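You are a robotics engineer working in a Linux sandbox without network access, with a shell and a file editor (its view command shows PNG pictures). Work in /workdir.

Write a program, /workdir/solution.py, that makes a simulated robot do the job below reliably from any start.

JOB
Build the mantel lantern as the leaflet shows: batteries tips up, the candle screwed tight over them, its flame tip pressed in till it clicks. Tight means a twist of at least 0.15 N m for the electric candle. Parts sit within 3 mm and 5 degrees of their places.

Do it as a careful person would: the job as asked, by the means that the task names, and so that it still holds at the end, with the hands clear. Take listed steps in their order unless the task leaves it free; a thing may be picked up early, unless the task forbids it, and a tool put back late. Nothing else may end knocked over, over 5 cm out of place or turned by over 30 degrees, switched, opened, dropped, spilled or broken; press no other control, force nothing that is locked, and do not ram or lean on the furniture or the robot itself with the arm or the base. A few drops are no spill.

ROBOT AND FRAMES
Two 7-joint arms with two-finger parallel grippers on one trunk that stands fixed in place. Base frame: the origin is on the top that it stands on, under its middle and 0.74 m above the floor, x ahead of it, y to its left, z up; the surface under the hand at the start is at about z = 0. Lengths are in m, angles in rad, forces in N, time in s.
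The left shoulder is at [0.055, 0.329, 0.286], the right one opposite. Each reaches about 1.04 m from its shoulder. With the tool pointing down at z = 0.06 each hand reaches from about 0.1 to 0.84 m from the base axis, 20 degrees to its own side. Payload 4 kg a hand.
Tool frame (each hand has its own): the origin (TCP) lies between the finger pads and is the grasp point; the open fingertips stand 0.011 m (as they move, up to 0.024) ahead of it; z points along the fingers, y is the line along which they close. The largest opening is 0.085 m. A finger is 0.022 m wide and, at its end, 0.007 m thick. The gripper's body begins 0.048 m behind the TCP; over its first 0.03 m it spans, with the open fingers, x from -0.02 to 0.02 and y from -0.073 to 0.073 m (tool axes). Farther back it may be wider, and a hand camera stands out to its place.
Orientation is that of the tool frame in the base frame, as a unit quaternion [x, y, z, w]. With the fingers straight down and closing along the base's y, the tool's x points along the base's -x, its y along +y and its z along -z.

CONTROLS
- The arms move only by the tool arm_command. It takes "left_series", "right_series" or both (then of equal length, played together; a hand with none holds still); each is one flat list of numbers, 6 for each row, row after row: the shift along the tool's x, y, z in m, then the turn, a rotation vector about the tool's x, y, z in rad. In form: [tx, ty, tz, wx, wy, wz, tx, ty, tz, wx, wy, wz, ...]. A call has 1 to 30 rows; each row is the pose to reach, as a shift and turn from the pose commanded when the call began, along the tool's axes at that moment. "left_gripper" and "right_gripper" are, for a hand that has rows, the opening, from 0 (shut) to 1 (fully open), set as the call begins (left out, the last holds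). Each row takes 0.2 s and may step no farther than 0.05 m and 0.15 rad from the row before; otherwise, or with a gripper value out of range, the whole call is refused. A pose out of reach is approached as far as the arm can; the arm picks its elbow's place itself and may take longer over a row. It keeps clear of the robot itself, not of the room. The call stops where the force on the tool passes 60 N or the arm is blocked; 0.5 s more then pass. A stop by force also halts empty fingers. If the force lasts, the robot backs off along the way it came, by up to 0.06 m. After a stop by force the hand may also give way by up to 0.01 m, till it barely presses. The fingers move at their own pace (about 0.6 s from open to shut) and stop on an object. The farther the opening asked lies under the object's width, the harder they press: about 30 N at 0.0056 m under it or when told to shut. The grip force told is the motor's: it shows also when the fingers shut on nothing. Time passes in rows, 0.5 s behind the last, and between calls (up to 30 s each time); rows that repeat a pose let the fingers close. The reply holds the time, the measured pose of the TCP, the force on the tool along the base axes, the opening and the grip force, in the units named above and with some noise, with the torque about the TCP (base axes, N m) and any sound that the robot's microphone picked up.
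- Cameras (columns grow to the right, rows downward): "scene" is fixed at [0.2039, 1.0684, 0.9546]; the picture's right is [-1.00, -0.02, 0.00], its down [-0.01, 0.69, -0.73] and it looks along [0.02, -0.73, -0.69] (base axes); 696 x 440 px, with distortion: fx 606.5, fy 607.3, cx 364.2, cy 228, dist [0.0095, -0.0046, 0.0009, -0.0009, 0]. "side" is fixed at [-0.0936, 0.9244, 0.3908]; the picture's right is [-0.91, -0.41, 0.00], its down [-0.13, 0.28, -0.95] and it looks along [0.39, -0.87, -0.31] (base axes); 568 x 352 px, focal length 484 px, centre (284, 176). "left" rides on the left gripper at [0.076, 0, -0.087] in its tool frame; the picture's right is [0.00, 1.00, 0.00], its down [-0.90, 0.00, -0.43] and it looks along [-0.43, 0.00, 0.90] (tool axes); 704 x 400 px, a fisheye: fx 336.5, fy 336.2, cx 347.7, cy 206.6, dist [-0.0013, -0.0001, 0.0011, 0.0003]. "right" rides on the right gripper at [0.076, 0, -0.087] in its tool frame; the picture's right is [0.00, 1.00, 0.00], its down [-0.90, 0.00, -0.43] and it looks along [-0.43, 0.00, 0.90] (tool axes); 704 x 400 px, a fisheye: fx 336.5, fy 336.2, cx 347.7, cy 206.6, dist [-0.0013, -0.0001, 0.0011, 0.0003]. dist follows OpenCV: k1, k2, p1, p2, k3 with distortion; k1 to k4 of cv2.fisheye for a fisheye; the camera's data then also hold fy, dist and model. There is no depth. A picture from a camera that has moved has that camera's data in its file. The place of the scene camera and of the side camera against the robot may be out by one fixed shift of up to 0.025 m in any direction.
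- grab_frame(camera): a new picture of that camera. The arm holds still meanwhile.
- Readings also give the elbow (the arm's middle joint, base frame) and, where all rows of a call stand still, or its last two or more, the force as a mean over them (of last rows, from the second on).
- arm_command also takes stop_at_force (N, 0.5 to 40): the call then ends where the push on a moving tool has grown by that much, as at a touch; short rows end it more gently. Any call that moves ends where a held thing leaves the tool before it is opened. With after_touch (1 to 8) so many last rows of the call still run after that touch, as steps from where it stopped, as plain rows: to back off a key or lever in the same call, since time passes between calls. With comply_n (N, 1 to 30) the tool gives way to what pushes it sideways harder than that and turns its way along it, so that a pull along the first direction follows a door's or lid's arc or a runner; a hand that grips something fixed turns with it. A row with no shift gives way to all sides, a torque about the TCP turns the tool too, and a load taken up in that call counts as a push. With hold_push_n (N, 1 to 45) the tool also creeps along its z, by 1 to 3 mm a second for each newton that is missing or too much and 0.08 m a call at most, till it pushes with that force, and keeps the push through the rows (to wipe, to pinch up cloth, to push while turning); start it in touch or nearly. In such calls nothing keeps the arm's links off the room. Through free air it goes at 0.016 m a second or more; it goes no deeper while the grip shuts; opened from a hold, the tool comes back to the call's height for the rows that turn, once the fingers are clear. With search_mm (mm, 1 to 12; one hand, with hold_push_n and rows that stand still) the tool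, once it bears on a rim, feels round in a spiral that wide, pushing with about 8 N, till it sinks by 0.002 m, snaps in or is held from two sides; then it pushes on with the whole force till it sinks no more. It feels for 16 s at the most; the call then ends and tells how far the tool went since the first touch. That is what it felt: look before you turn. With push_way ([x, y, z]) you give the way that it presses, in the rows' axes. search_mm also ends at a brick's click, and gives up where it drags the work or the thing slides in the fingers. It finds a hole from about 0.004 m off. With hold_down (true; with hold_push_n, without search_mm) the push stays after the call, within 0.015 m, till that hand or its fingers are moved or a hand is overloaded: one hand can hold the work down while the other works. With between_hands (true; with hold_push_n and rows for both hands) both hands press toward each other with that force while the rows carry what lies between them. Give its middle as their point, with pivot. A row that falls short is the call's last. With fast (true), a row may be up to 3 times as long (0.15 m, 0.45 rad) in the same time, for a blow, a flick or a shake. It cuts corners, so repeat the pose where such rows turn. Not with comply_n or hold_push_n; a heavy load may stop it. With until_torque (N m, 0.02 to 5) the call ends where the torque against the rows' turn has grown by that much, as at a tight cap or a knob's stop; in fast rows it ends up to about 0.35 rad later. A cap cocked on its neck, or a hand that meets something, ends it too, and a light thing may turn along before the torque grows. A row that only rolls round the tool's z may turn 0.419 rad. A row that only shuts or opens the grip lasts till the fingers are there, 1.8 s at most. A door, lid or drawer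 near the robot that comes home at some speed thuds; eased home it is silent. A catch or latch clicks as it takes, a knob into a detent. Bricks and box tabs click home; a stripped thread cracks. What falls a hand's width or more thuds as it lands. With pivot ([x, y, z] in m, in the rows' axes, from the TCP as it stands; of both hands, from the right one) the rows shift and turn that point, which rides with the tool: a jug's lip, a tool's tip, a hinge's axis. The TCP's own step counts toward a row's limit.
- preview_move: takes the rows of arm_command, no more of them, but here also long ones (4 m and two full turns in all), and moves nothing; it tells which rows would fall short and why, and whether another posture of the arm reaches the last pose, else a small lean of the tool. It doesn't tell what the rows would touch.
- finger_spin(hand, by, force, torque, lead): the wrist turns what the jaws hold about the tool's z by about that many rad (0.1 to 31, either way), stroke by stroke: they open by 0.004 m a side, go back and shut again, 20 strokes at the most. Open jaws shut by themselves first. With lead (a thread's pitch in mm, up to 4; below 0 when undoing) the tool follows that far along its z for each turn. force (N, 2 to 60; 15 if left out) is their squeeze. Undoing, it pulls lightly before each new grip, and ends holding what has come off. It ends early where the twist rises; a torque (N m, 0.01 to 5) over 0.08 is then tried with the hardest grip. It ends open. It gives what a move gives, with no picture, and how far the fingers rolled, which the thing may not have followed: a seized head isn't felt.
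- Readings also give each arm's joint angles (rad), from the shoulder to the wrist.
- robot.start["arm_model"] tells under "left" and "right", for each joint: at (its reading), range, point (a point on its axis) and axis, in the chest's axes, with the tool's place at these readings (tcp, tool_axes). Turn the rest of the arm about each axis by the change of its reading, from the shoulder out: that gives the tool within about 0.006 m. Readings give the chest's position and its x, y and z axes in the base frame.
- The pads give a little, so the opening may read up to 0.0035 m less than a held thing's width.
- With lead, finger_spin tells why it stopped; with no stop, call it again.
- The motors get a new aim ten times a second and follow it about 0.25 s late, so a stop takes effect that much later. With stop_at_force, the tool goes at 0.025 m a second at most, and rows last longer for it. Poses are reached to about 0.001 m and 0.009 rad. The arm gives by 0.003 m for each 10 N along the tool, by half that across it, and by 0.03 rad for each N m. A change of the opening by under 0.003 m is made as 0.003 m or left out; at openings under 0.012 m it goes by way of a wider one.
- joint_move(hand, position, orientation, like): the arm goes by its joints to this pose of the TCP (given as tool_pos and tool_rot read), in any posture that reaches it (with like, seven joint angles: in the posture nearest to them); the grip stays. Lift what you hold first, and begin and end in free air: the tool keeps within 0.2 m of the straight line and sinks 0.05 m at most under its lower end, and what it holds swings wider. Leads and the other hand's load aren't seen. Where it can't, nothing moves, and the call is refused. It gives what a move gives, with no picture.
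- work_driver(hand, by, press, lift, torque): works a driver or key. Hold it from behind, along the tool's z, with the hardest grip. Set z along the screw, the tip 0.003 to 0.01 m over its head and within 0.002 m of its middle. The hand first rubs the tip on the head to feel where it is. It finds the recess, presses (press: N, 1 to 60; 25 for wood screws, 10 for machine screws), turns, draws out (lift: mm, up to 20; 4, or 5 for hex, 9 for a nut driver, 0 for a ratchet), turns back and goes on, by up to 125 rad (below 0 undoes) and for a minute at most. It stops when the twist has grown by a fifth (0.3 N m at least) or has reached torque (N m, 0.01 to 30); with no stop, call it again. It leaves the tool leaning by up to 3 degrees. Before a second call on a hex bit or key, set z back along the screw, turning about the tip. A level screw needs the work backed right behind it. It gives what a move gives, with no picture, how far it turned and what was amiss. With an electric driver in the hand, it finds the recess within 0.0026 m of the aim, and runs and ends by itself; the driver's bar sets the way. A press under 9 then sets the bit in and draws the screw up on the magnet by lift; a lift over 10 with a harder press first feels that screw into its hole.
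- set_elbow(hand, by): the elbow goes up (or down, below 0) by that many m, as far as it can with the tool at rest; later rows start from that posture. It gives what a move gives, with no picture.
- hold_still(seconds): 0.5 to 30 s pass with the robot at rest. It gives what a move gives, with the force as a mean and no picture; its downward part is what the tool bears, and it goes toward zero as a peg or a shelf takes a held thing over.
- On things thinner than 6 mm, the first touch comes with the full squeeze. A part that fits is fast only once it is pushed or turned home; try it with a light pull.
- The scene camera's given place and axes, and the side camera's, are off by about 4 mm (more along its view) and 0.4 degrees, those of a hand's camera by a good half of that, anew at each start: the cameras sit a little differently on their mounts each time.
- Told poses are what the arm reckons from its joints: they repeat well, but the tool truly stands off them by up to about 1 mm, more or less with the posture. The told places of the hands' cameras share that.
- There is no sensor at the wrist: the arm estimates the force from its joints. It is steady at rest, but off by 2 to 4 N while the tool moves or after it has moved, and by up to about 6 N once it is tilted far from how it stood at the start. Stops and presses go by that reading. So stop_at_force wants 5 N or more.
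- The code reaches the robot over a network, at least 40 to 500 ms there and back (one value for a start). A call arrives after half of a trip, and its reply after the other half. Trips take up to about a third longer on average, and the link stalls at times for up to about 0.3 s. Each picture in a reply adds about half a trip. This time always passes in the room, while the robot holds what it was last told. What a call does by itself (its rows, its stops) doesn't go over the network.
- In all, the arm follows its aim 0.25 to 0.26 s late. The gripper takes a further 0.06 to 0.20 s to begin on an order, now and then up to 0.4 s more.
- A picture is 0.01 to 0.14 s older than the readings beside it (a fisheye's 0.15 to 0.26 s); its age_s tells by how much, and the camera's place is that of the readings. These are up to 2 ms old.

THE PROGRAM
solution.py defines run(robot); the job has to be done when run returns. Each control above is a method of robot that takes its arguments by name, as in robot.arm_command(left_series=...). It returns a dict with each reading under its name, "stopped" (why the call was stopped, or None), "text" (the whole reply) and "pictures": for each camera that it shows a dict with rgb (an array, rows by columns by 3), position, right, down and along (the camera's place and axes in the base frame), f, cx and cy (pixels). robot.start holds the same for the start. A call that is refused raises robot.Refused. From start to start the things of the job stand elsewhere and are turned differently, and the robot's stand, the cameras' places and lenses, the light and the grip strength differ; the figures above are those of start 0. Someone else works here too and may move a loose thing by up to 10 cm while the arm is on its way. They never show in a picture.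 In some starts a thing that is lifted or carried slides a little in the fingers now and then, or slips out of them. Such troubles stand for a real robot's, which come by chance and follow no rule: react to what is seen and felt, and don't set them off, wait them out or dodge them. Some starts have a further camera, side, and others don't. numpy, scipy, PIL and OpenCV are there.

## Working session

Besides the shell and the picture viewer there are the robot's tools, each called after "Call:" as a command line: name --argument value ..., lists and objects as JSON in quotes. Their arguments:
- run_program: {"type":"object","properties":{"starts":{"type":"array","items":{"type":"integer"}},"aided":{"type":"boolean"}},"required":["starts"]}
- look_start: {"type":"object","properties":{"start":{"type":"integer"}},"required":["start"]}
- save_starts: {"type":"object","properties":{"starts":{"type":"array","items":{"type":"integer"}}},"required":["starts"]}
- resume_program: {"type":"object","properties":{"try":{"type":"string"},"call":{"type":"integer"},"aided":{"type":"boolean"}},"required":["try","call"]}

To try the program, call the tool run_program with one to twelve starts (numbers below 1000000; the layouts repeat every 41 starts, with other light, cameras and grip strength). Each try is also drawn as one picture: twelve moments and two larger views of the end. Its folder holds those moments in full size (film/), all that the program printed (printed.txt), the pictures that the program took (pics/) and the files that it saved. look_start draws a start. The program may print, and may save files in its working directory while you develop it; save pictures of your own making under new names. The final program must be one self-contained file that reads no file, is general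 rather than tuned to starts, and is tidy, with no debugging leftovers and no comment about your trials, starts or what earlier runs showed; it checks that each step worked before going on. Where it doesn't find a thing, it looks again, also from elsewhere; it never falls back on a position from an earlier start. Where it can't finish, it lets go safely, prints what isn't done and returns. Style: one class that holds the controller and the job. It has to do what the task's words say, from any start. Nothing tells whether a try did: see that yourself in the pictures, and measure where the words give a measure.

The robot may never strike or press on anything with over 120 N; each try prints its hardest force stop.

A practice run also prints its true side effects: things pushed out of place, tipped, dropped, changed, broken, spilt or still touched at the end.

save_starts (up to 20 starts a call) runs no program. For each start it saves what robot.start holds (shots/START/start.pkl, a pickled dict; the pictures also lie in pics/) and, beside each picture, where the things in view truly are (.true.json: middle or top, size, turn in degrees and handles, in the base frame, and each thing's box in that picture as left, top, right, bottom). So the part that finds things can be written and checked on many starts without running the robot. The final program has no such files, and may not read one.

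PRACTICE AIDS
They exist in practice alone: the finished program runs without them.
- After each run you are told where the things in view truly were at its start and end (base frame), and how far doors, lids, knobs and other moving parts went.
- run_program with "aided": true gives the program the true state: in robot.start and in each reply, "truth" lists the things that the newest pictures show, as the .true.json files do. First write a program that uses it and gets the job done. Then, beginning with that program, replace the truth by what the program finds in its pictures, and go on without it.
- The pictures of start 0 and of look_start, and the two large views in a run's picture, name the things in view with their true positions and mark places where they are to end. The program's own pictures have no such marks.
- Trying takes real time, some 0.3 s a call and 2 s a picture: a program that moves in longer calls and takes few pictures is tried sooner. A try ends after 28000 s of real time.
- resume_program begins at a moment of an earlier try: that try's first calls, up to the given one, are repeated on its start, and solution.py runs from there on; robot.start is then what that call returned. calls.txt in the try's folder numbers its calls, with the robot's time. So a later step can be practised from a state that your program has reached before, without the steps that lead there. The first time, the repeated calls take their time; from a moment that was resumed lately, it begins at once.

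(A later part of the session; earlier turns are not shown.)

View /workdir/v/a.png

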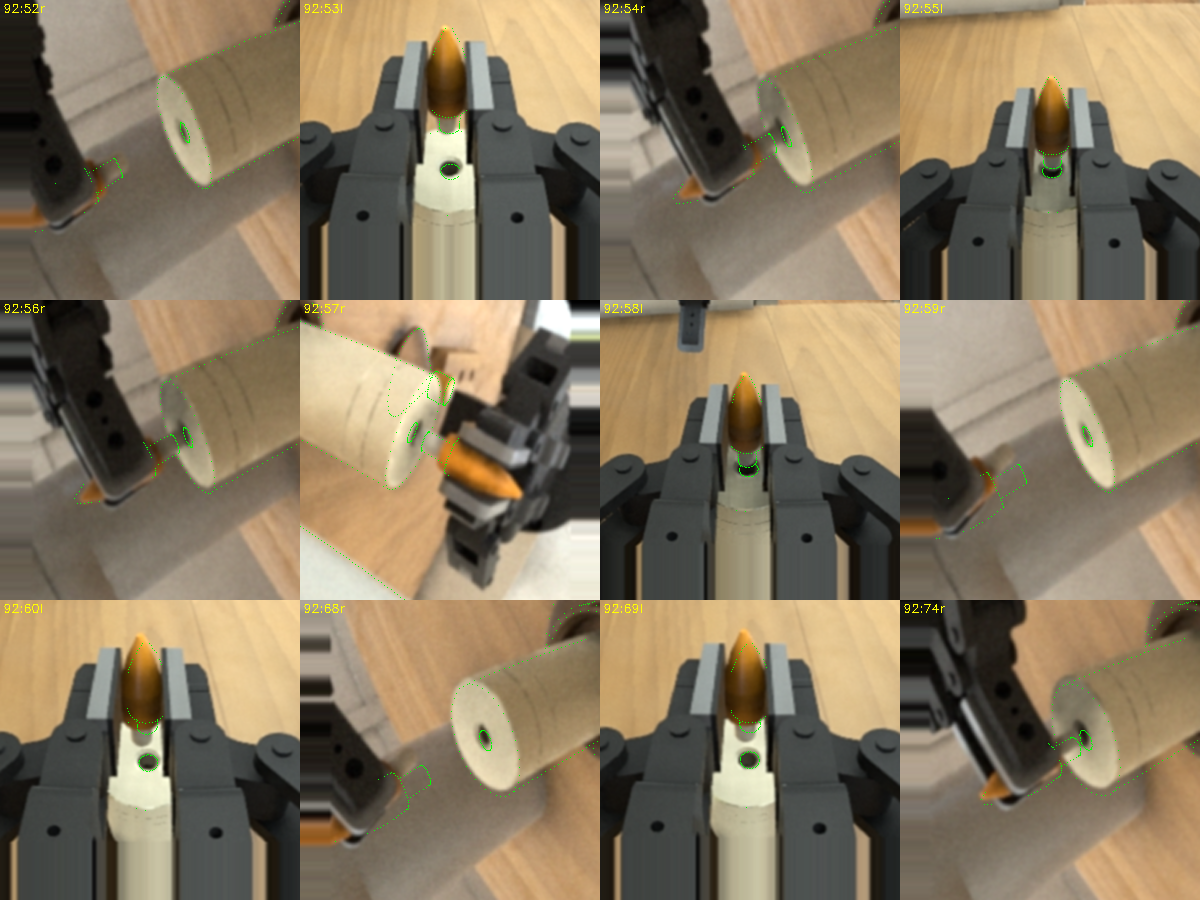

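```bash
cd /workdir; cat src/40_planning.py; sed -n 1,118p src/50_looking.py
```

```text
    # ------------------------------------------------------------------ planning

    def routes(self, hand, places, axes, opening, load=None, ignore=()):
        """Rates rows of tool poses that are to be passed in straight moves; gives costs and postures.

        The load counts at the first pose only, since it is meant to touch things at the later ones."""
        number, first = self.postures_for(hand, places[:, 0], axes[:, 0], 4)
        crossing = ramp(places[number, 0, 1] * (1 if hand == "right" else -1), 0.1, 0.4)
        chain, cost = [first], 0.03 * np.abs(first - self.joints(hand)).sum(1) + 2 * crossing
        least, strain = np.ones(len(first)), np.zeros(len(first))
        for k in range(places.shape[1]):
            if not len(number):
                break
            good = np.ones(len(number), bool)
            if k:
                postures, good = self.inverse(hand, places[number, k], axes[number, k], chain[-1], 10, False)
                good &= np.abs(postures - chain[-1])[:, :6].max(1) < 1.0
                chain.append(postures)
            least = np.minimum(least, self.clearance(hand, chain[-1], opening, None if k else load, ignore, True))
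            strain = np.maximum(strain, self.strain(hand, chain[-1]))
            good &= least > 0.0015
            number, cost, least, strain = number[good], cost[good], least[good], strain[good]
            chain = [postures[good] for postures in chain]
        costs, postures = np.full(len(places), np.inf), np.zeros((len(places), places.shape[1], 7))
        cost = cost + strain + 3 * ramp(least, 0.02, 0) ** 3 + 0.3 * ramp(least, 0.05, 0)
        for k in np.argsort(-cost):
            costs[number[k]], postures[number[k]] = cost[k], [link[k] for link in chain]
        return costs, postures

    def grips_of(self, name, axis):
        """The grips to try on a resting part, each with a cost: its base and axis in the tool frame."""
        (width, height, past, best), upright = GRIP[kind_of(name)], axis[2] > 0.7
        if upright:
            leans = (-15, 0, 15, 30, 45, 60, 75)[:6 if name == "roof" else 7]
        else:
            leans = (35, 45, 55, 65, 75, 85, 105, 120, 135) if width > 0.03 else (74, 80, 86, 94, 103, 110)
        if axis[2] < -0.7:                                    # upside down, it is taken by its foot end to be laid down
            height = LENGTH[kind_of(name)] - height
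        for lean in np.radians(leans):
            depth = past if upright else min(past, (width / 2 - 0.0012 - 0.011 * abs(math.cos(lean))) / math.sin(lean))
            own_axis = np.array([math.sin(lean), 0, -math.cos(lean)])
            yield 1.5 * abs(lean - best), (name, (self.finger_reach(width) - depth) * UP - height * own_axis, own_axis)

    def makeshift_grips(self, name, axis):
        """Grips that serve only to move a thin part that has fallen: with the pads' corners, or end to end."""
        width, length = GRIP[kind_of(name)][0], LENGTH[kind_of(name)]
        if width > 0.03 or axis[2] > 0.7:
            return
        for lean in np.radians((45, 60, 120, 135)):
            sin, cos = math.sin(lean), math.cos(lean)
            middle = [math.copysign(0.011, cos), 0, self.finger_reach(width)] - 0.4 * width * np.array([cos, 0, sin])
            yield 2, (name, middle - length / 2 * np.array([sin, 0, -cos]), np.array([sin, 0, -cos]))
        pinches = (0, 0.006), (-0.005, 0.006), (0.005, 0.006), (-0.007, 0.004), (0.007, 0.004)
        for sign, (aside, past) in itertools.product((-1, 1), pinches):
            own_base = np.array([aside, -sign * length / 2, self.finger_reach(length) - past])
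            yield 2 + 100 * abs(aside), (name, own_base, np.array([0.0, sign, 0]))

    @staticmethod
    def tool_poses(load, base, axis, side):
        """Tool places and axes that put a held part at a pose, with the hand to the given side of it."""
        def frame(along, aside):
            aside = unit(aside - (aside * along).sum(-1, keepdims=True) * along)
            return np.stack(np.broadcast_arrays(aside, np.cross(along, aside), along), -1)

        _, own_base, own_axis = load
        own_side = UP if abs(own_axis[1]) > 0.7 else np.cross(own_axis, [0, 1.0, 0])
        axes = frame(axis, side) @ frame(own_axis, own_side).T
        return base - axes @ own_base, axes

    @staticmethod
    def sides_of(name, axis):
        """The ways round a resting part from which it can be taken."""
        if abs(axis[2]) > 0.7:
            return level(np.radians(np.arange(0, 360, 12)))
        rolls = np.radians([0, -9, 9, -18, 18, -26, 26] if GRIP[kind_of(name)][0] > 0.03 else [0, -30, 30, -45, 45])
        return np.outer(np.sin(rolls), across(axis)[0]) - np.outer(np.cos(rolls), UP)

    def on_lantern(self, place, within=0.03):
        return np.ndim(place) == 1 and np.linalg.norm((place - self.parts["foot"][0])[:2]) < within

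    def lift_from(self, name, base, axes):
        """The first move with a part that has been taken: off the lantern it has to go straight up."""
        if self.on_lantern(base):
            return (SEAT[kind_of(name)][0] - base[2]) * UP
        return 0.02 * (UP - axes[..., 2])

    @staticmethod
    def lookout(axes):
        """How far above its way to a part a hand stays while it looks, if its camera is on its lower side."""
        return np.clip(-0.11 * axes[..., 2, :1], 0, 0.08) * UP

    def pick_options(self, hand, load, base, axis, sides):
        """Ways to take a resting part, or to put it down, with this grip: costs and postures."""
        place, axes = self.tool_poses(load, base, axis, sides)
        places = np.stack([place - 0.06 * axes[:, :, 2] + self.lookout(axes), place - 0.03 * axes[:, :, 2], place,
                           place + self.lift_from(load[0], base, axes)], 1)
        return self.routes(hand, places, np.repeat(axes[:, None], 4, 1), width_of(load) + PLAY, ignore=[load[0]])

    def seat_of(self, name):
        """Where a part's lower end belongs."""
        place = self.parts[BELOW[kind_of(name)]][0] * [1, 1, 0] + SEAT[kind_of(name)][2] * UP
        if kind_of(name) == "battery":
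            place += BORE_OFFSET * level(self.bore_angle + math.pi * (name == "battery 2"))
        return place

    def seat_options(self, hand, load, short=0.0):
        """Ways to bring a held part to its seat, or that much short of it: costs, postures and sides."""
        name = load[0]
        over, _, seat = SEAT[kind_of(name)]
        sides = level(np.radians(np.arange(0, 360, 8)))
        place, axes = self.tool_poses(load, self.seat_of(name) + short * UP, UP, sides)
        hover = place + (over - seat - short) * UP
        places = np.stack([hover + 0.02 * UP, hover, place, place + 0.05 * unit(UP - 2 * axes[:, :, 2])], 1)
        opening = GRIP[kind_of(name)][0] + 0.005
        costs, postures = self.routes(hand, places, np.repeat(axes[:, None], 4, 1), opening, load, [name])
        for tried, side in self.blocked:
            costs[(tried == hand) & (sides @ side > 0.8)] = np.inf
        return costs, postures, sides

    def best_seating(self, hand, load):
        """The best way to seat a held part: cost, postures, side, and how far short of the seat it is let go."""
        for short in {"battery": (0.0, 0.006, 0.02), "flame": (0.004, 0.006)}.get(kind_of(load[0]), (0.0,)):
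            costs, postures, sides = self.seat_options(hand, load, short)
            if np.isfinite(costs).any():
                break
        best = costs.argmin()
        return costs[best] + 100 * short, postures[best], sides[best], short

    def plan_pick(self, name, rate_goal, makeshift=False):
        """The best way to take a part for a goal: the hand, the grip, the side and the postures; or None."""
        (base, axis), plans = self.parts[name], []
        sides, grips = self.sides_of(name, axis), list(self.grips_of(name, axis))
        if makeshift:
            grips += self.makeshift_grips(name, axis)
        for hand, (cost, load) in itertools.product(HANDS, grips):
            costs, postures = self.pick_options(hand, load, base, axis, sides)
            costs += (abs(axis[2]) < 0.7) * 4 * (1 + sides[:, 2]) + self.random.random(len(costs)) * self.restless
            best = costs.argmin()
            if np.isfinite(costs[best]):
                plans.append((cost + costs[best] + rate_goal(hand, load)[0], hand, load, sides[best], postures[best]))
        plan = min(plans, key=lambda item: item[0], default=[np.inf])
        self.note("plan", name, plan[0], *([plan[1], plan[2][2], plan[3]] if len(plan) > 1 else []))
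        return plan[1:] if np.isfinite(plan[0]) else None

    def free_spots(self, name, lying):
        """Poses on the bare table for a part, rated by how well it can be seated next: costs, bases, axes, sides."""
        places = np.array([(x, y, 0.01) for x in np.arange(0.15, 0.66, 0.04) for y in np.arange(-0.4, 0.41, 0.04)])
        room = self.gaps(places, 0, [name])
        costs = 3 * ramp(room, 0.13, 0.05) + np.linalg.norm(places - self.parts["foot"][0], axis=1)
        chosen = np.argsort(costs)[:40].repeat(8)
        ways, places = np.tile(level(np.arange(8) * math.pi / 4), (40, 1)), places[chosen] * [1, 1, 0]
        if lying:
            radius, half = SECTION[kind_of(name)][0][:, 0].max(), LENGTH[kind_of(name)] / 2
            bases, axes, sides = places + radius * UP - half * ways, ways, 0 * ways - UP
        else:
            bases, axes, sides = places, 0 * ways + UP, ways
        onward = np.full(len(chosen), 10.0)
        for hand in HANDS if lying else ():
            seatings = [(cost + self.best_seating(hand, load)[0], load) for cost, load in self.grips_of(name, axes[0])]
            cost, load = min(seatings, key=lambda item: item[0])
            onward = np.minimum(onward, cost + self.pick_options(hand, load, bases, axes, sides)[0])
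        best = np.argsort(costs[chosen] + onward)[:120]
        return (costs[chosen] + onward)[best], bases[best], axes[best], sides[best]

    def best_spot(self, hand, load, spots):
        """The best way to put a held part down on one of the spots: cost, postures, base, axis and side."""
        costs, postures = self.pick_options(hand, load, *spots[1:])
        best = (costs + spots[0]).argmin()
        return (costs + spots[0])[best], postures[best], *(values[best] for values in spots[1:])

    def gap_between(self, hand, postures, others):
        """How far each of the other arm's postures keeps from this arm on its way through its own."""
        centres, radii = self.body_balls(hand, self.sampled([self.joints(hand), *postures], 0.3), FULL_OPEN)
        own, sizes = self.body_balls(other_than(hand), others, self.opening(other_than(hand)))
        return np.min([self.ball_gaps(own, sizes, row, radii).min(1) for row in centres], axis=0)

    def make_room(self, hand, postures):
        """Parks the other arm clear of these postures of this one, unless it already is."""
        other = other_than(hand)
        now = self.joints(other)
        parks = np.array([now] + [[turn, lift, 0, bend, 0, min(math.pi - lift - bend, 1.7), np.clip(now[6], -2, 2)]
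                                  for turn in np.arange(-1.5, 1.6, 0.25) for lift in (-0.4, -0.1, 0.2)
                                  for bend in (1.3, 1.6, 1.9)])
        height = self.forward(self.arms[other], parks)[0][:, 2]
        cost = (4 * ramp(self.gap_between(hand, postures, parks), 0.13, -0.1) + ramp(height, 0.3, 0.1)
                + 0.08 * np.abs(parks - now).sum(1))
        cost[1:] += 0.15 + np.where(self.clearance(other, parks[1:], self.opening(other)) > 0.025, 0, np.inf)
        for k in np.argsort(cost)[:8]:
            if k == 0 or self.travel(other, parks[k]):
                break

    @staticmethod
    def watch_poses(focus):
        """Tool places and axes from which a hand's camera sees a point past the fingers: above or beside them."""
        grid = np.meshgrid(np.radians(np.arange(0, 360, 15)), (0.4, 0.62, 0.85), (0.23, 0.3, 0.4))
        angle, rise, far = (a.ravel() for a in grid)
        toward = -np.cos(rise)[:, None] * level(angle) - np.sin(rise)[:, None] * UP
        down = unit(toward * toward[:, 2:] - UP)
        axes = []
        for ray in unit([(-0.25, 0, 1), (-0.2, 0.75, 1), (-0.2, -0.75, 1)]):
            own = unit(UP - ray * ray[2]) * (1 if ray[1] else -1)
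            axes.append(np.stack([toward, down, np.cross(toward, down)], -1) @ np.array([ray, own, np.cross(ray, own)]))
        axes = np.concatenate(axes)
        return np.tile(focus - far[:, None] * toward, (3, 1)) - axes @ CAMERA_AT, axes

    def hindrance(self, places, axes, targets, hand, posture):
        """How badly a camera at each tool pose sees the points: cut off, hidden, or in front of the leaflet."""
        eyes = places + axes @ CAMERA_AT
        rays = targets - eyes[:, None]
        local = unit(rays) @ axes @ CAMERA_AXES
        right, down = (unit(local[..., :2]) * np.arccos(local[..., 2:])).transpose(2, 0, 1)
        cut = (down < -0.52) | (np.hypot(right, down) > 0.97) | (down > 0.05 + 0.5 * ramp(np.abs(right), 0.15, 0.9))
        before, behind = (eyes[:, None, None] + rays[:, :, None] * np.linspace(*span, 12)[:, None]
                          for span in ((0, 0.85), (1, 2.5)))
        centres, radii = self.body_balls(hand, posture[None], self.opening(hand))
        free = np.minimum(self.gaps(before, 0, ["foot", *self.seated]),
                          self.ball_gaps(before, 0, centres[0], radii)).min(2)
        normals, offsets = self.room.get("leaflet", (UP[None], -1))
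        return (cut + ramp(free, 0.02, -0.005) + 0.15 * ((behind @ normals.T - offsets).max(-1) < 0).any(2)).mean(1)

    def post_watcher(self, hand, postures, height, anew=False):
        """Places the other hand so that it sees the lantern, up to a height; tells whether it got there.

        It looks along the line on which this hand closes or, placed anew, square to its present view."""
        other, foot = other_than(hand), self.parts["foot"][0] * [1, 1, 0]
        wished = self.forward(self.arms[hand], postures[1:2])[1][0, :, 1]
        if anew:
            wished = unit(np.cross(self.pose(other)[0] + self.pose(other)[1] @ CAMERA_AT - foot, UP))
        if self.opening(other) > 0.03:
            self.move(other, opening=0)
        places, axes = self.watch_poses(foot + 0.5 * height * UP)
        costs, posts = self.routes(other, places[:, None], axes[:, None], 0)
        places, axes, costs, posts = (a[np.isfinite(costs)] for a in (places, axes, costs, posts[:, 0]))
        way, gap = places + axes @ CAMERA_AT - foot, self.gap_between(hand, postures, posts)
        hindrance = self.hindrance(places, axes, foot + np.linspace(0, height, 5)[:, None] * UP, hand, postures[1])
        costs += (8 * hindrance + (6 if anew else 2.5) * (1 - (unit(way * [1, 1, 0]) @ wished) ** 2)
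                  + 4 * np.linalg.norm(way, axis=1) + unit(way)[:, 2] + 4 * ramp(gap, 0.12, 0) ** 2
                  + self.random.random(len(costs)) * self.restless)
        for k in [k for k in np.argsort(costs) if gap[k] > 0.048 and hindrance[k] < 0.6][:10]:
            if self.travel(other, posts[k]):
                self.note("watcher", other, way[k], costs[k], gap[k], unit(way[k] * [1, 1, 0]) @ wished, hindrance[k])
                return True
        return False

    def go_along(self, hand, postures, watched=0.0):
        """Takes the arm to the first of a route's postures; the other one makes room, then watches up to a height."""
        self.make_room(hand, postures)
        if not self.travel(hand, postures[0]):
            raise Setback(f"there is no clear path for the {hand} arm")
        if watched and not self.post_watcher(hand, postures, watched):
            raise Setback(f"the {other_than(hand)} hand cannot get a view of the lantern")

    def go_to_best(self, hand, places, axes, extra=0.0, ignore=(), watched=0.0):
        """Takes the empty hand to the start of the best of these routes; gives that route's places and axes."""
        costs, postures = self.routes(hand, places, axes, self.opening(hand), ignore=ignore)
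        costs = costs + extra + self.random.random(len(costs)) * self.restless
        if not np.isfinite(costs).any():
            raise Setback(f"the {hand} hand cannot get where it is needed")
        self.go_along(hand, postures[costs.argmin()], watched)
        return places[costs.argmin()], axes[costs.argmin()]

    def go_with_either(self, places, axes, opening, extra=0.0, ignore=(), watched=0.0):
        """The same with the hand that suits better, opened so far; gives that hand too."""
        hand = min(HANDS, key=lambda hand: (self.routes(hand, places, axes, opening, ignore=ignore)[0] + extra).min()
                   + self.random.random() * self.restless)
        self.move(hand, opening=opening)
        return hand, *self.go_to_best(hand, places, axes, extra, ignore, watched)

    # ------------------------------------------------------------------ looking round

    def look_round(self, hand, place):
        """Three views from above a place, each to another side."""
        outward = math.atan2(*(place - self.arms[hand]["point"][1])[1::-1])
        sides = level(outward + np.array([[-2.1, 0, 2.1], [2.1, 0, -2.1]]))
        _, axes = self.go_to_best(hand, np.tile(place, (2, 3, 1)), hand_axes(UP, sides, np.zeros((2, 3))))
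        views = []
        for turn in axes:
            self.move(hand, place, turn, opening=0)
            views.append(self.look(hand))
        return views

    def survey(self):
        """The first look at the whole table: the room, then the parts."""
        pictures = self.state["pictures"]
        views = [self.read_picture(hand, pictures[hand]) for hand in HANDS if hand in pictures]
        stations = {hand: np.array([0.4, 0.2 * sign, 0.37]) for hand, sign in zip(HANDS, (1, -1))}
        for hand in HANDS:
            self.move(hand, np.r_[self.pose(hand)[0][:2], 0.37])
        for hand in sorted(HANDS, key=lambda hand: np.linalg.norm(self.pose(hand)[0] - stations[other_than(hand)])):
            views += self.look_round(hand, stations[hand])
        self.room = {"behind": self.convex([level(0.0)], [-0.24])}       # the arms stay out of what was not looked at
        back = self.find_leaflet(views)
        for view in views * ("leaflet" in self.room):
            self.cover_leaflet(view)
        self.find_boards(views, back)
        self.missing = dict.fromkeys(["foot"] + STEPS)
        self.find_all(views)

    def find_all(self, views):
        """Enters the missing parts and the block that these views of the table show."""
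        for name in ["foot"] + STEPS[::-1]:
            if name in self.missing and name not in self.in_hands():
                self.enter(name, self.locate(name, views, TABLE_MIDDLE, TABLE_SPAN, 0.004))
        self.find_block(views, TABLE_MIDDLE, TABLE_SPAN)

    def notice_gone(self, view):
        """A loose part is missing if a view shows the bare table right through its place."""
        for name, (base, axis) in list(self.parts.items()):
            points = base + np.array([[0.3], [0.6], [0.9]]) * LENGTH[kind_of(name)] * axis
            index, shown = self.pixels(view, points, plain=True)
            near = np.linalg.norm(view["eye"] - base) < 0.3 + 6 * GRIP.get(kind_of(name), [0.04])[0]
            loose = name not in self.seated and (name != "foot" or not self.seated)
            if loose and near and shown.all() and view["colours"][index][:, WOOD].min() > 0.7:
                around = [self.pixels(view, points + aside * way)[0]
                          for way in view["axes"].T[:2] for aside in (-0.006, 0.006)]
                if min(view["colours"][index][:, FREE].min() for index in around) > 0.7:
                    self.note("gone", name)
                    self.missing[name] = base

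    def enter(self, name, pose):
        """Notes a part's pose, or that it is missing; what is built in goes with the foot."""
        if pose is None:
            self.missing.setdefault(name, self.parts.get(name, [None])[0])
            return
        if name == "foot":
            shift = (pose[0] - self.parts.get(name, pose)[0]) * [1, 1, 0]
            for other in self.seated:
                self.parts[other] = self.parts[other][0] + shift, self.parts[other][1]
            if np.linalg.norm(shift) > 0.007:
                self.bores_known = False
        self.missing.pop(name, None)
        self.parts[name] = pose

    def search(self, name):
        """Looks for a part from more and more places till it is found; one lost over the lantern may be in its seat."""
        stations = [(0.4, 0.2), (0.4, -0.2), (0.6, 0.1), (0.6, -0.15), (0.28, 0.05), (0.3, -0.05),
                    (0.42, 0.4), (0.42, -0.4)]
        last, views = self.missing[name], []
        if last is not None:
            stations.insert(0, np.clip(last[:2] + 0.13 * unit(TABLE_MIDDLE - last[:2]), (0.3, -0.35), (0.6, 0.35)))
        for x, y in stations:
            hand = HANDS[int(y < 0)]
            try:
                place = np.array([x, y, 0.35]) + self.random.normal(0, 0.01, 3)
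                views = views[-6:] + self.look_round(other_than(hand) if self.held[hand] else hand, place)
            except Setback:
                continue
            self.find_all(views)
            if name in self.missing and name != "foot" and self.on_lantern(last):
                last, self.parts[name] = None, (self.seat_of(name), UP)
                with contextlib.suppress(Setback):
                    self.recheck(name)
            if name not in self.missing:
                return
        raise Setback(f"the {name} is nowhere to be seen")

    def confirm(self, name, views):
        """A part's exact pose in close views; a part that has gone from its place is a setback."""
        before = self.parts[name]
        fitted = self.refit(name, before, views, 0.004)
        middle = middle_of(name, before)
        pose = fitted[0] if fitted else self.locate(name, views, middle, 0.13, 0.002)
        self.enter(name, pose)
        if pose is None or np.linalg.norm(middle_of(name, pose) - middle) > 0.012 or pose[1] @ before[1] < 0.96:
            raise Setback(f"the {name} is not where it was")

    def find_bores(self, views):
        """Finds the angle from the holder's middle to the first battery's bore, by the two dark discs."""
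        angles, spokes = np.radians(np.arange(-5, 185, 0.5)), level(np.arange(24) * math.pi / 12)
        base, score = self.parts["foot"][0] + BORE_TOP * UP, np.zeros(len(angles))
        for view, sign in itertools.product(views, (-1, 1)):
            middles = base + sign * BORE_OFFSET * level(angles)[:, None]
            inner, outer = (self.sample(view["light"], self.project(view, middles + (BORE_RADIUS + k) * spokes))
                            for k in (-0.001, 0.001))
            score += np.clip(outer - inner, -0.2, 0.8).sum(1)
        self.bore_angle, self.bores_known = angles[np.convolve(score, np.hanning(9), "same").argmax()], True
        if "battery 1" in self.seated:
            first, second = (self.fit([self.resting("battery 1", (self.seat_of(name), UP), 0.0005)], views)[0][1]
                             for name in STEPS[:2])
            self.note("which bore", first, second)
            self.bore_angle += math.pi * (second > first)
            self.parts["battery 1"] = self.seat_of("battery 1"), UP

    def calibrate(self, hand):
        """Finds how the hand's camera sits, from views of the foot with the hand rolled to several sides."""
```

```bash
cd /workdir; cat src/30_fitting.py
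```

```text
    # ------------------------------------------------------------------ fitting parts to edges

    def things(self):
        """Every part's pose, the held ones too."""
        poses = dict(self.parts)
        for hand, load in self.held.items():
            if load:
                place, axes = self.pose(hand)
                poses[load[0]] = place + axes @ load[1], axes @ load[2]
        return poses

    def contour(self, view, name, base, axis):
        """Points and tangents of the edges that a part shows in a view."""
        corners, edges = SECTION[kind_of(name)]
        eye, spokes = self.camera(view)[0], np.array(across(axis))
        ring = level(np.arange(40) * math.pi / 20)[:, :2] @ spokes
        points = [base + radius * ring + height * axis for radius, height in corners[list(edges)]]
        tangents = [np.cross(axis, ring)] * len(edges)
        out, over = spokes @ (eye - base), axis @ (eye - base)
        for (r0, z0), (r1, z1) in zip(corners, corners[1:]):
            grazing = (r0 + (over - z0) * (r1 - r0) / (z1 - z0)) / np.linalg.norm(out) if z1 - z0 > 0.002 else 1
            for sign in (-1, 1) if abs(grazing) < 0.98 else ():
                spoke = level(math.atan2(out[1], out[0]) + sign * math.acos(grazing))[:2] @ spokes
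                ends = base + r0 * spoke + z0 * axis, base + r1 * spoke + z1 * axis
                points.append(np.linspace(*ends, 5 + int(350 * (z1 - z0)))[1:-1])
                tangents.append(np.tile(unit(ends[1] - ends[0]), (len(points[-1]), 1)))
        points, tangents = np.vstack(points), np.vstack(tangents)
        shown = self.unhidden(view, name, base, axis, points)
        return points[shown], tangents[shown]

    def unhidden(self, view, name, base, axis, points):
        """Which of a part's points neither it, another part nor the robot hides."""
        steps = np.r_[np.geomspace(0.001, 0.02, 14), np.arange(0.024, 0.16, 0.004)]
        rays = points[:, None] + unit(self.camera(view)[0] - points)[:, None] * steps[:, None]
        height = (rays - base) @ axis
        radius = np.linalg.norm(rays - base - height[..., None] * axis, axis=2) + 0.0002
        corners, inside = SECTION[kind_of(name)][0], np.zeros(height.shape, bool)
        for (r0, z0), (r1, z1) in zip(corners, np.roll(corners, -1, 0)):
            if z0 != z1:
                inside ^= ((z0 > height) != (z1 > height)) & (radius < r0 + (height - z0) * (r1 - r0) / (z1 - z0))
        for other, pose in self.things().items():
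            if other != name and (kind_of(other) != "foot" or name != "chimney"):
                for solid in SOLID[kind_of(other)]:
                    inside[:, 5:] |= self.cylinder_distance(rays[:, 5:], *pose, *solid) < 0.0005
        shown = ~inside.any(1) & self.pixels(view, points)[1]
        if kind_of(name) == "battery" and name in self.in_hands():       # a bore's rim would pass for its edge
            away = points - self.camera(view)[0]
            behind = points + away * (BORE_TOP - points[:, 2:]) / away[:, 2:]
            for battery in STEPS[:2]:
                shown &= np.abs(np.linalg.norm((behind - self.seat_of(battery))[:, :2], axis=1) - BORE_RADIUS) > 0.0015
        return shown

    def normals(self, view, points, tangents, mount=None):
        """Where edge points lie in a picture, and the ways square to the edge there."""
        spots = self.project(view, points, mount)
        return spots, unit(self.project(view, points + 1e-4 * tangents, mount) - spots)[..., ::-1] * [1, -1]

    @staticmethod
    def sample(image, spots):
        return cv2.remap(image, spots.astype(np.float32), None, cv2.INTER_CUBIC, borderMode=cv2.BORDER_REPLICATE)

    def strength(self, view, points, tangents, width=1.0):
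        """From 0 to 1, how strong an edge the picture has at each of these points (rows of them)."""
        spots, normals = self.normals(view, points, tangents)
        ahead, behind = (np.sqrt(255 * np.abs(self.sample(view["image"], spots + k * normals)))
                         for k in (width, -width))
        step = np.linalg.norm(ahead - behind, axis=-1)
        return step / (step + 14 * width ** 0.5)

    def nearest_edges(self, view, spots, normals, reach):
        """How far along each normal the strongest edge within reach lies, and its weight."""
        steps = np.arange(-reach - 1, reach + 1.01, 0.5)
        line = spots[:, None] + normals[:, None] * steps[:, None]
        along = (normals[:, ::-1] * [1, -1])[:, None]
        colours = sum(self.sample(view["image"], line + k * along) for k in (-1, 0, 1)) / 3
        colours *= 8 / np.sqrt(np.abs(colours).mean((1, 2), keepdims=True) + 4)
        slope = np.linalg.norm(colours[:, 2:] - colours[:, :-2], axis=-1)
        top = slope[:, 1:-1].argmax(1) + 1
        before, peak, after = (slope[np.arange(len(slope)), top + k] for k in (-1, 0, 1))
        weight = ramp(peak, 2, 25) * (peak >= np.maximum(before, after))
        between = 0.25 * (before - after) / np.minimum(before - 2 * peak + after, -1e-6)
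        return steps[top + 1] + between * (weight > 0), weight

    @staticmethod
    def displaced(name, pose, twist):
        """A part's pose after a shift and a turn about its middle."""
        half = LENGTH[kind_of(name)] / 2
        axis = turned(twist[..., 3:]) @ pose[1]
        return pose[0] + half * (pose[1] - axis) + twist[..., :3], axis

    def blue_cover(self, views, bases, axes, hidden=0):
        """For each pose of a battery: how much of its blue body the views show blue, less what they show otherwise."""
        grid = np.meshgrid(np.linspace(-0.92, 0.92, 9), np.linspace(0.0007, 0.0325, 22))
        aside, height = (a.reshape(-1, 1) for a in grid)
        covers = []
        for view in views:
            side = unit(np.cross(axes, self.camera(view)[0] - bases))[:, None]
            front = np.sqrt(1 - aside ** 2) * np.cross(side, axes[:, None])
            index, shown = self.pixels(view, bases[:, None] + height * axes[:, None] + 0.0068 * (aside * side + front))
            covers.append(np.where(shown, view["blue"][index], hidden).mean(1))
        return np.mean(covers, axis=0)

    def scan_blue(self, name, pose, views, modes):
        """The amounts of the modes that lay a battery on the most blue, roughly."""
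        best = np.zeros(len(modes))
        for spread in (1.5, 0.6, 0.25, 0.1):
            amounts = best + spread * self.random.normal(size=(600, len(modes)))
            amounts[0] = best
            bases, axes = self.displaced(name, pose, amounts @ modes)
            best = amounts[(self.blue_cover(views, bases, axes) - 0.004 * (amounts ** 2).sum(1)).argmax()]
        return best

    def scan(self, name, pose, views, modes, tries=700):
        """The amounts of the modes (rows of shift and turn) that lay a part's contour best on edges, roughly."""
        best, middle = np.zeros(len(modes)), middle_of(name, pose)
        for spread, width in ((1.0, 2.5), (0.5, 2.0), (0.2, 1.5)):
            scatter = self.random.normal(size=(tries, len(modes))) * self.random.random((tries, 1)) ** 0.3
            amounts = best + 1.4 * spread * scatter
            amounts[0] = best
            twists, now = amounts @ modes, best @ modes
            turns = (turned(twists[:, 3:]) @ turned(-now[3:])).transpose(0, 2, 1)
            strengths = [np.zeros((tries, 1))]
            for view in views:
                points, tangents = self.contour(view, name, *self.displaced(name, pose, now))
                if len(points):
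                    moved = (points - middle - now[:3]) @ turns + (middle + twists[:, :3])[:, None]
                    strengths.append(self.strength(view, moved, tangents @ turns, width) * self.pixels(view, moved)[1])
            best = amounts[(np.hstack(strengths).mean(1) - 0.004 * (amounts ** 2).sum(1)).argmax()]
        return best

    def fit(self, items, views, scan=(), calibrate=False):
        """Fits parts (name, pose, modes) to the views' edges, and if asked their camera's mount too.

        Each view may be off by a shift of its own.  Gives each part's pose and the strength of its edges."""
        hand, ends = views[0]["hand"], np.cumsum([0] + [len(modes) for _, _, modes in items] + [6] + [3] * len(views))
        shares = [slice(*pair) for pair in zip(ends, ends[1:])]
        of_parts, of_mount, of_views = shares[:len(items)], shares[len(items)], shares[len(items) + 1:]
        mount, mount_spread = self.mount[hand].copy(), calibrate * np.array([0.003] * 3 + [0.005] * 3)
        view_spread = [0.0001 if calibrate else 0.001 if view["hand"] in self.calibrated else 0.003 for view in views]
        view_spread = np.array(view_spread) * (len(views) > 1)
        amounts = np.zeros(ends[-1])
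        for (name, pose, modes), own in zip(items, of_parts):
            if name in scan:
                amounts[own] = self.scan(name, pose, views, modes)
        for reach in (6, 4, 3, 2, 1.5, 1.5, 1)[0 if calibrate else 2:]:
            rows, misses, weights = [np.zeros((0, len(amounts)))], [[]], [[]]
            strengths = [[np.zeros(1)] for _ in items]
            for (i, (name, pose, modes)), (k, view) in itertools.product(enumerate(items), enumerate(views)):
                base, axis = self.displaced(name, pose, amounts[of_parts[i]] @ modes)
                points, tangents = self.contour(view, name, base + view_spread[k] * amounts[of_views[k]], axis)
                if len(points) < 8:
                    continue
                spots, normals = self.normals(view, points, tangents)
                gain = 1e4 * np.stack([((self.project(view, points + 1e-4 * way) - spots) * normals).sum(1)
                                       for way in np.eye(3)], 1)
                eye, axes = self.camera(view)
                row = np.zeros((len(points), len(amounts)))
                levers = points - middle_of(name, (base, axis))
                row[:, of_parts[i]] = np.hstack([gain, np.cross(levers, gain)]) @ modes.T
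                row[:, of_mount] = -np.hstack([gain @ axes, np.cross(points - eye, gain) @ axes]) * mount_spread
                row[:, of_views[k]] = gain * view_spread[k]
                miss, weight = self.nearest_edges(view, spots, normals, reach)
                rows, misses, weights = rows + [row], misses + [miss], weights + [weight]
                strengths[i].append(self.strength(view, points[None], tangents[None])[0])
            rows, misses, weights = np.vstack(rows), np.concatenate(misses), np.concatenate(weights)
            change = np.zeros(len(amounts))
            for _ in range(6):
                weighted = rows.T * (2 * weights / (1 + ((misses - rows @ change) / max(0.4, reach / 3)) ** 2))
                change = np.linalg.solve(weighted @ rows + np.eye(len(amounts)), weighted @ misses - amounts)
            amounts += change
            self.mount[hand] = mount + mount_spread * amounts[of_mount]
        return [(self.displaced(name, pose, amounts[own] @ modes), np.concatenate(strength).mean())
                for (name, pose, modes), own, strength in zip(items, of_parts, strengths)]

    @staticmethod
    def resting(name, pose, shift):
        """What to fit for a part that stands or lies: it keeps about the height of what it rests on."""
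        kind, (base, axis) = kind_of(name), pose
        lying = abs(axis[2]) < 0.7
        height = SECTION[kind][0][:, 0].max() if lying else LENGTH[kind] * (axis[2] < 0)
        modes = np.diag([shift, shift, 0.0004 if kind == "foot" else 0.0001, 0, 0, 0.15])[[0, 1, 2, 5][:3 + lying]]
        return name, (pose if base[2] > height + 0.01 else (np.r_[base[:2], height], axis)), modes

    def best_views(self, views, name, pose):
        """Of each hand, the two nearest views that show most of a part."""
        points = pose[0] + np.linspace(0, LENGTH[kind_of(name)], 5)[:, None] * pose[1]
        rated = sorted((np.linalg.norm(view["eye"] - points[2]) + 2 * (1 - self.pixels(view, points)[1].mean()), k)
                       for k, view in enumerate(views))
        ranked = [views[k] for rating, k in rated if rating < 1.7]
        return [view for k, view in enumerate(ranked)
                if sum(nearer["hand"] == view["hand"] for nearer in ranked[:k]) < 2]

    def candle_reversed(self, views, base, axis):
        """Whether the views show the candle's open end where its top, with the dark socket, is thought to be."""
        ring, vote = level(np.arange(12) * math.pi / 6)[:, :2] @ np.array(across(axis)), 0.0
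        for view, (end, sign) in itertools.product(views, ((base, -1), (base + LENGTH["candle"] * axis, 1))):
            way = self.camera(view)[0] - end
            facing = sign * unit(way) @ axis
            if facing > 0.2 and self.pixels(view, end + 0.012 * ring)[1].all():
                socket, face, rim = (self.sample(view["light"], self.project(view, end + radius * ring)[None])[0]
                                     for radius in (0.0025, 0.0115, 0.0207))
                closed = np.percentile(face, 20) - socket.min() + np.median(face) - np.median(rim) + 0.1
                vote += sign * np.clip(closed, -0.5, 0.5) * facing / (way @ way)
        return vote < 0

    def refit(self, name, pose, views, shift, may_turn=True):
        """A resting part's pose fitted near an assumed one, and how sure that is; None if it is not there."""
        chosen = self.best_views(views, name, pose)
        if not chosen:
            return None
        pose, strength = self.fit([self.resting(name, pose, shift)], chosen, [name])[0]
        likeness = max(self.likeness(shown, name, pose) for shown in (views, chosen[:1]))
        self.note("refit", name, pose, strength, likeness)
        turnable = may_turn and name not in self.seated + ["chimney"]
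        doubtful = likeness < 0.5 and pose[1][2] < 0.7
        if turnable and (self.candle_reversed(views, *pose) if name == "candle" else doubtful):
            other = self.refit(name, end_for_end(name, pose), views, 0.003, False)
            if name == "candle" or other and other[1] > 1.1 * strength * likeness:
                return other
        built_in = pose[0][2] > 0.015 and pose[1][2] > 0.7         # other parts then spoil its colours
        there = strength > 0.35 and likeness > 0.5 or strength > 0.5 and (likeness > 0.15 or built_in)
        return (pose, strength * likeness) if there else None

    def locate(self, name, views, centre, span, step):
        """The pose of a part within a square of the table, or None; after setbacks a less sure find will do."""
        kind, results = kind_of(name), []
        half = LENGTH[kind] / 2
        others = [middle_of(other, pose) for other, pose in self.parts.items()
                  if other != name and other not in self.missing and (kind != "foot" or other not in self.seated)]
        found = [(score, base, axis) for score, base, axis in self.candidates(views, kind, centre, span, step)
                 if all(np.linalg.norm((base + half * axis - middle)[:2]) > 0.013 for middle in others)]
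        for score, base, axis in found:
            nearest = self.best_views(views, name, (base, axis))[:1]
            if score > max(0.4, 0.8 * found[0][0] if results else 0) and nearest:
                if step > 0.002 and not axis[2] and kind in ("flame", "battery"):
                    finer = self.candidates(nearest, kind, base + half * axis, 0.012, 0.0015)
                    _, base, axis = next(item for item in finer if not item[2][2])
                fitted = self.refit(name, (base, axis), views, max(step, 0.003))
                if fitted and fitted[1] > 0.35 - 0.08 * self.restless:
                    results.append((score * fitted[1], fitted[0]))
        return max(results, key=lambda item: item[0])[1] if results else None
```

```bash
cd /workdir; (timeout 560 python3 dev/t36.py 039 > /tmp/a39.txt 2>&1 &) ; timeout 560 python3 dev/t36.py 038 040_start1[4678] 2>&1 | tail -n 60 | cut -c1-130; sleep 5; tail -n 60 /tmp/a39.txt | cut -c1-130
```

```text
8_start127 50 flame b0.3  
  old [-0.0002 -0.0002 -0.0003] [ 0.9853 -0.0014 -0.171 ] 0.6968 0.6975 [ 0.4481 -0.0124 0.02 ] 0.7429 
  new [-0.0006 -0.0002 -0.0003] [ 0.986 -0.0005 -0.1667] 0.6635 0.6638 [ 0.448 -0.0123 0.02 ] 0.7417
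8_start127 52 flame b0.3  
  old [-0.0011 0.0004 0.001 ] [ 0.9859 -0.0094 -0.167 ] 0.615 0.5492 [ 0.4471 -0.0137 0.02 ] 0.6261 
  new [-0.0007 0.0003 0.0008] [ 0.9843 -0.0091 -0.1762] 0.6129 0.6146 [ 0.4473 -0.0137 0.02 ] 0.6494
8_start129 20 battery 1 b0.3  
  old [ 0.0005 0.0002 -0. ] [-0.0191 -0.0002 -0.9998] 0.7014 0.7003 0.701 [ 0.2592 -0.0378 -0. ] 0.7072 
  new [0.0004 0.0002 0. ] [-0.0199 0.0001 -0.9998] 0.7189 0.7192 0.719 [ 0.2592 -0.0378 0. ] 0.7077
8_start129 22 battery 1 b0.3  
  old [-0.0001 0.0001 0.0012] [-0.0267 -0.0008 -0.9996] 0.7282 0.717 0.7169 [ 0.2593 -0.038 0.0002] 0.6738 
  new [-0.0001 0.0001 0.0014] [-0.0276 -0.0009 -0.9996] 0.7066 0.7059 0.7063 [ 0.2593 -0.0381 0.0002] 0.674
8_start130 76 roof b1.0  
  old [ 0.0005 -0.0002 0.0005] [ 0.0006 -0.0003 -1. ] 0.7431 0.7435 [ 0.2812 -0.1339 0.02 ] 0.693 
  new [ 0.0002 -0.0002 0.0002] [ 0.0069 -0.0003 -1. ] 0.7129 0.7249 [ 0.2812 -0.1339 0.02 ] 0.6847
8_start130 78 roof b0.6  
  old [ 0.0001 -0.0001 0. ] [-0.0019 -0.0002 -1. ] 0.7368 0.7379 [ 0.2815 -0.1336 0.02 ] 0.6586 
  new [-0.0002 -0.0001 -0.0004] [ 0.004 0.0003 -1. ] 0.6998 0.7006 [ 0.2814 -0.1336 0.02 ] 0.6488
8_start133 20 battery 1 b0.3  
  old [0.0004 0.0002 0.0003] [-0.0077 0.0008 -1. ] 0.6949 0.6856 0.6864 [ 0.2626 -0.0654 -0. ] 0.7188 
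  new [0. 0.0002 0.0009] [-0.0063 0.0009 -1. ] 0.7296 0.726 0.7259 [ 0.2627 -0.0655 0. ] 0.7189
8_start133 22 battery 1 b0.3  
  old [-0.0003 -0.0001 0.0009] [-0.0136 0.0011 -0.9999] 0.756 0.7524 0.7416 [ 0.263 -0.0655 0.0001] 0.6858 
  new [-0.0003 -0.0001 0.0007] [-0.0101 0.0007 -0.9999] 0.7079 0.7049 0.6973 [ 0.2629 -0.0655 0.0001] 0.6855
8_start133 48 flame b0.9  
  old [-0.0004 -0.0004 0.0013] [ 0.9558 0.0053 -0.294 ] 0.7426 0.7335 [ 0.2621 -0.0653 0.02 ] 0.72 
  new [-0.0009 -0.0005 0.0015] [ 0.9568 0.0064 -0.2905] 0.6742 0.6633 [ 0.2621 -0.0654 0.02 ] 0.7054
8_start133 50 flame b0.7  
  old [-0. -0.0001 -0.0003] [ 0.959 0.0034 -0.2834] 0.7142 0.7149 [ 0.2624 -0.0656 0.02 ] 0.6577 
  new [-0.0003 -0.0001 -0.0002] [ 0.9596 0.0047 -0.2813] 0.7094 0.7105 [ 0.2622 -0.0657 0.02 ] 0.6371
0_start168 68 roof b1.0  
  old [-0.0001 -0.0001 0.0002] [-0.0041 -0.0011 -1. ] 0.6904 0.6853 [ 0.4503 -0.012 0.02 ] 0.6946 
  new [ 0.0001 -0.0002 0.0005] [-0.0171 -0.0001 -0.9999] 0.6869 0.6832 [ 0.4501 -0.012 0.02 ] 0.6626
0_start168 70 roof b0.7  
  old [-0.0005 0. 0.0009] [-0.0002 -0.0003 -1. ] 0.6918 0.684 [ 0.4496 -0.0118 0.02 ] 0.6977 
  new [-0.0004 -0. 0.0008] [-0.001 -0.0003 -1. ] 0.6802 0.6926 [ 0.4496 -0.0119 0.02 ] 0.6611
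0_start184 48 flame b0.3  
  old [ 0.0002 -0. -0.0006] [ 0.9982 -0.0075 -0.0588] 0.6438 0.6426 [ 0.3073 -0.1616 0.02 ] 0.7839 
  new [-0.0005 -0.0001 0.0001] [ 0.9984 -0.0027 -0.057 ] 0.6085 0.6077 [ 0.3073 -0.1618 0.02 ] 0.7855
9_start136 58 flame b0.9  
  old [0.0006 0.0002 0.0008] [ 0.9567 -0.0009 -0.2911] 0.7654 0.7659 [ 0.2175 -0.1371 0.02 ] 0.6734 
  new [-0.0017 0.0005 0.002 ] [ 0.9673 -0.0053 -0.2536] 0.6551 0.7545 [ 0.2173 -0.137 0.02 ] 0.7235
9_start136 60 flame b0.6  
  old [ 0.0003 -0. 0.0002] [ 0.9586 0.0005 -0.2846] 0.7173 0.6381 [ 0.217 -0.1374 0.02 ] 0.5908 
  new [-0.0021 -0.0002 0.0016] [ 0.9686 0.0028 -0.2487] 0.6582 0.7131 [ 0.2155 -0.137 0.02 ] 0.6537
9_start142 68 roof b1.0  
  old [ 0.0004 0.0002 -0.0008] [ 0.0007 -0. -1. ] 0.7159 0.716 [ 0.3113 -0.1345 0.02 ] 0.6732 
  new [ 0.0004 0.0001 -0.0009] [ 0.0007 0. -1. ] 0.6723 0.6729 [ 0.3113 -0.1345 0.02 ] 0.6652
9_start142 70 roof b0.6  
  old [-0.0002 -0.0001 -0.0001] [ 0.0062 0.0006 -1. ] 0.7316 0.7314 [ 0.3111 -0.1344 0.02 ] 0.6407 
  new [-0.0001 -0. 0.0013] [ 0.0025 0.0001 -1. ] 0.686 0.7077 [ 0.3111 -0.1343 0.02 ] 0.6445
9_start145 50 flame b0.9  
  old [-0.0026 -0.0001 0.0013] [ 0.9836 -0.0004 -0.1802] 0.7477 0.7528 [ 0.2401 -0.0941 0.02 ] 0.7601 
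  new [-0.0031 -0. 0.0015] [ 0.9835 -0.002 -0.1809] 0.6928 0.6979 [ 0.2401 -0.0942 0.02 ] 0.7479
9_start145 52 flame b0.7  
  old [-0.0007 -0.0001 -0.0005] [ 0.985 -0.0039 -0.1727] 0.7153 0.7107 [ 0.2401 -0.0945 0.02 ] 0.7206 
  new [-0.0008 -0.0002 -0.0005] [ 0.9855 -0.003 -0.1695] 0.6924 0.6916 [ 0.2401 -0.0945 0.02 ] 0.6762
```

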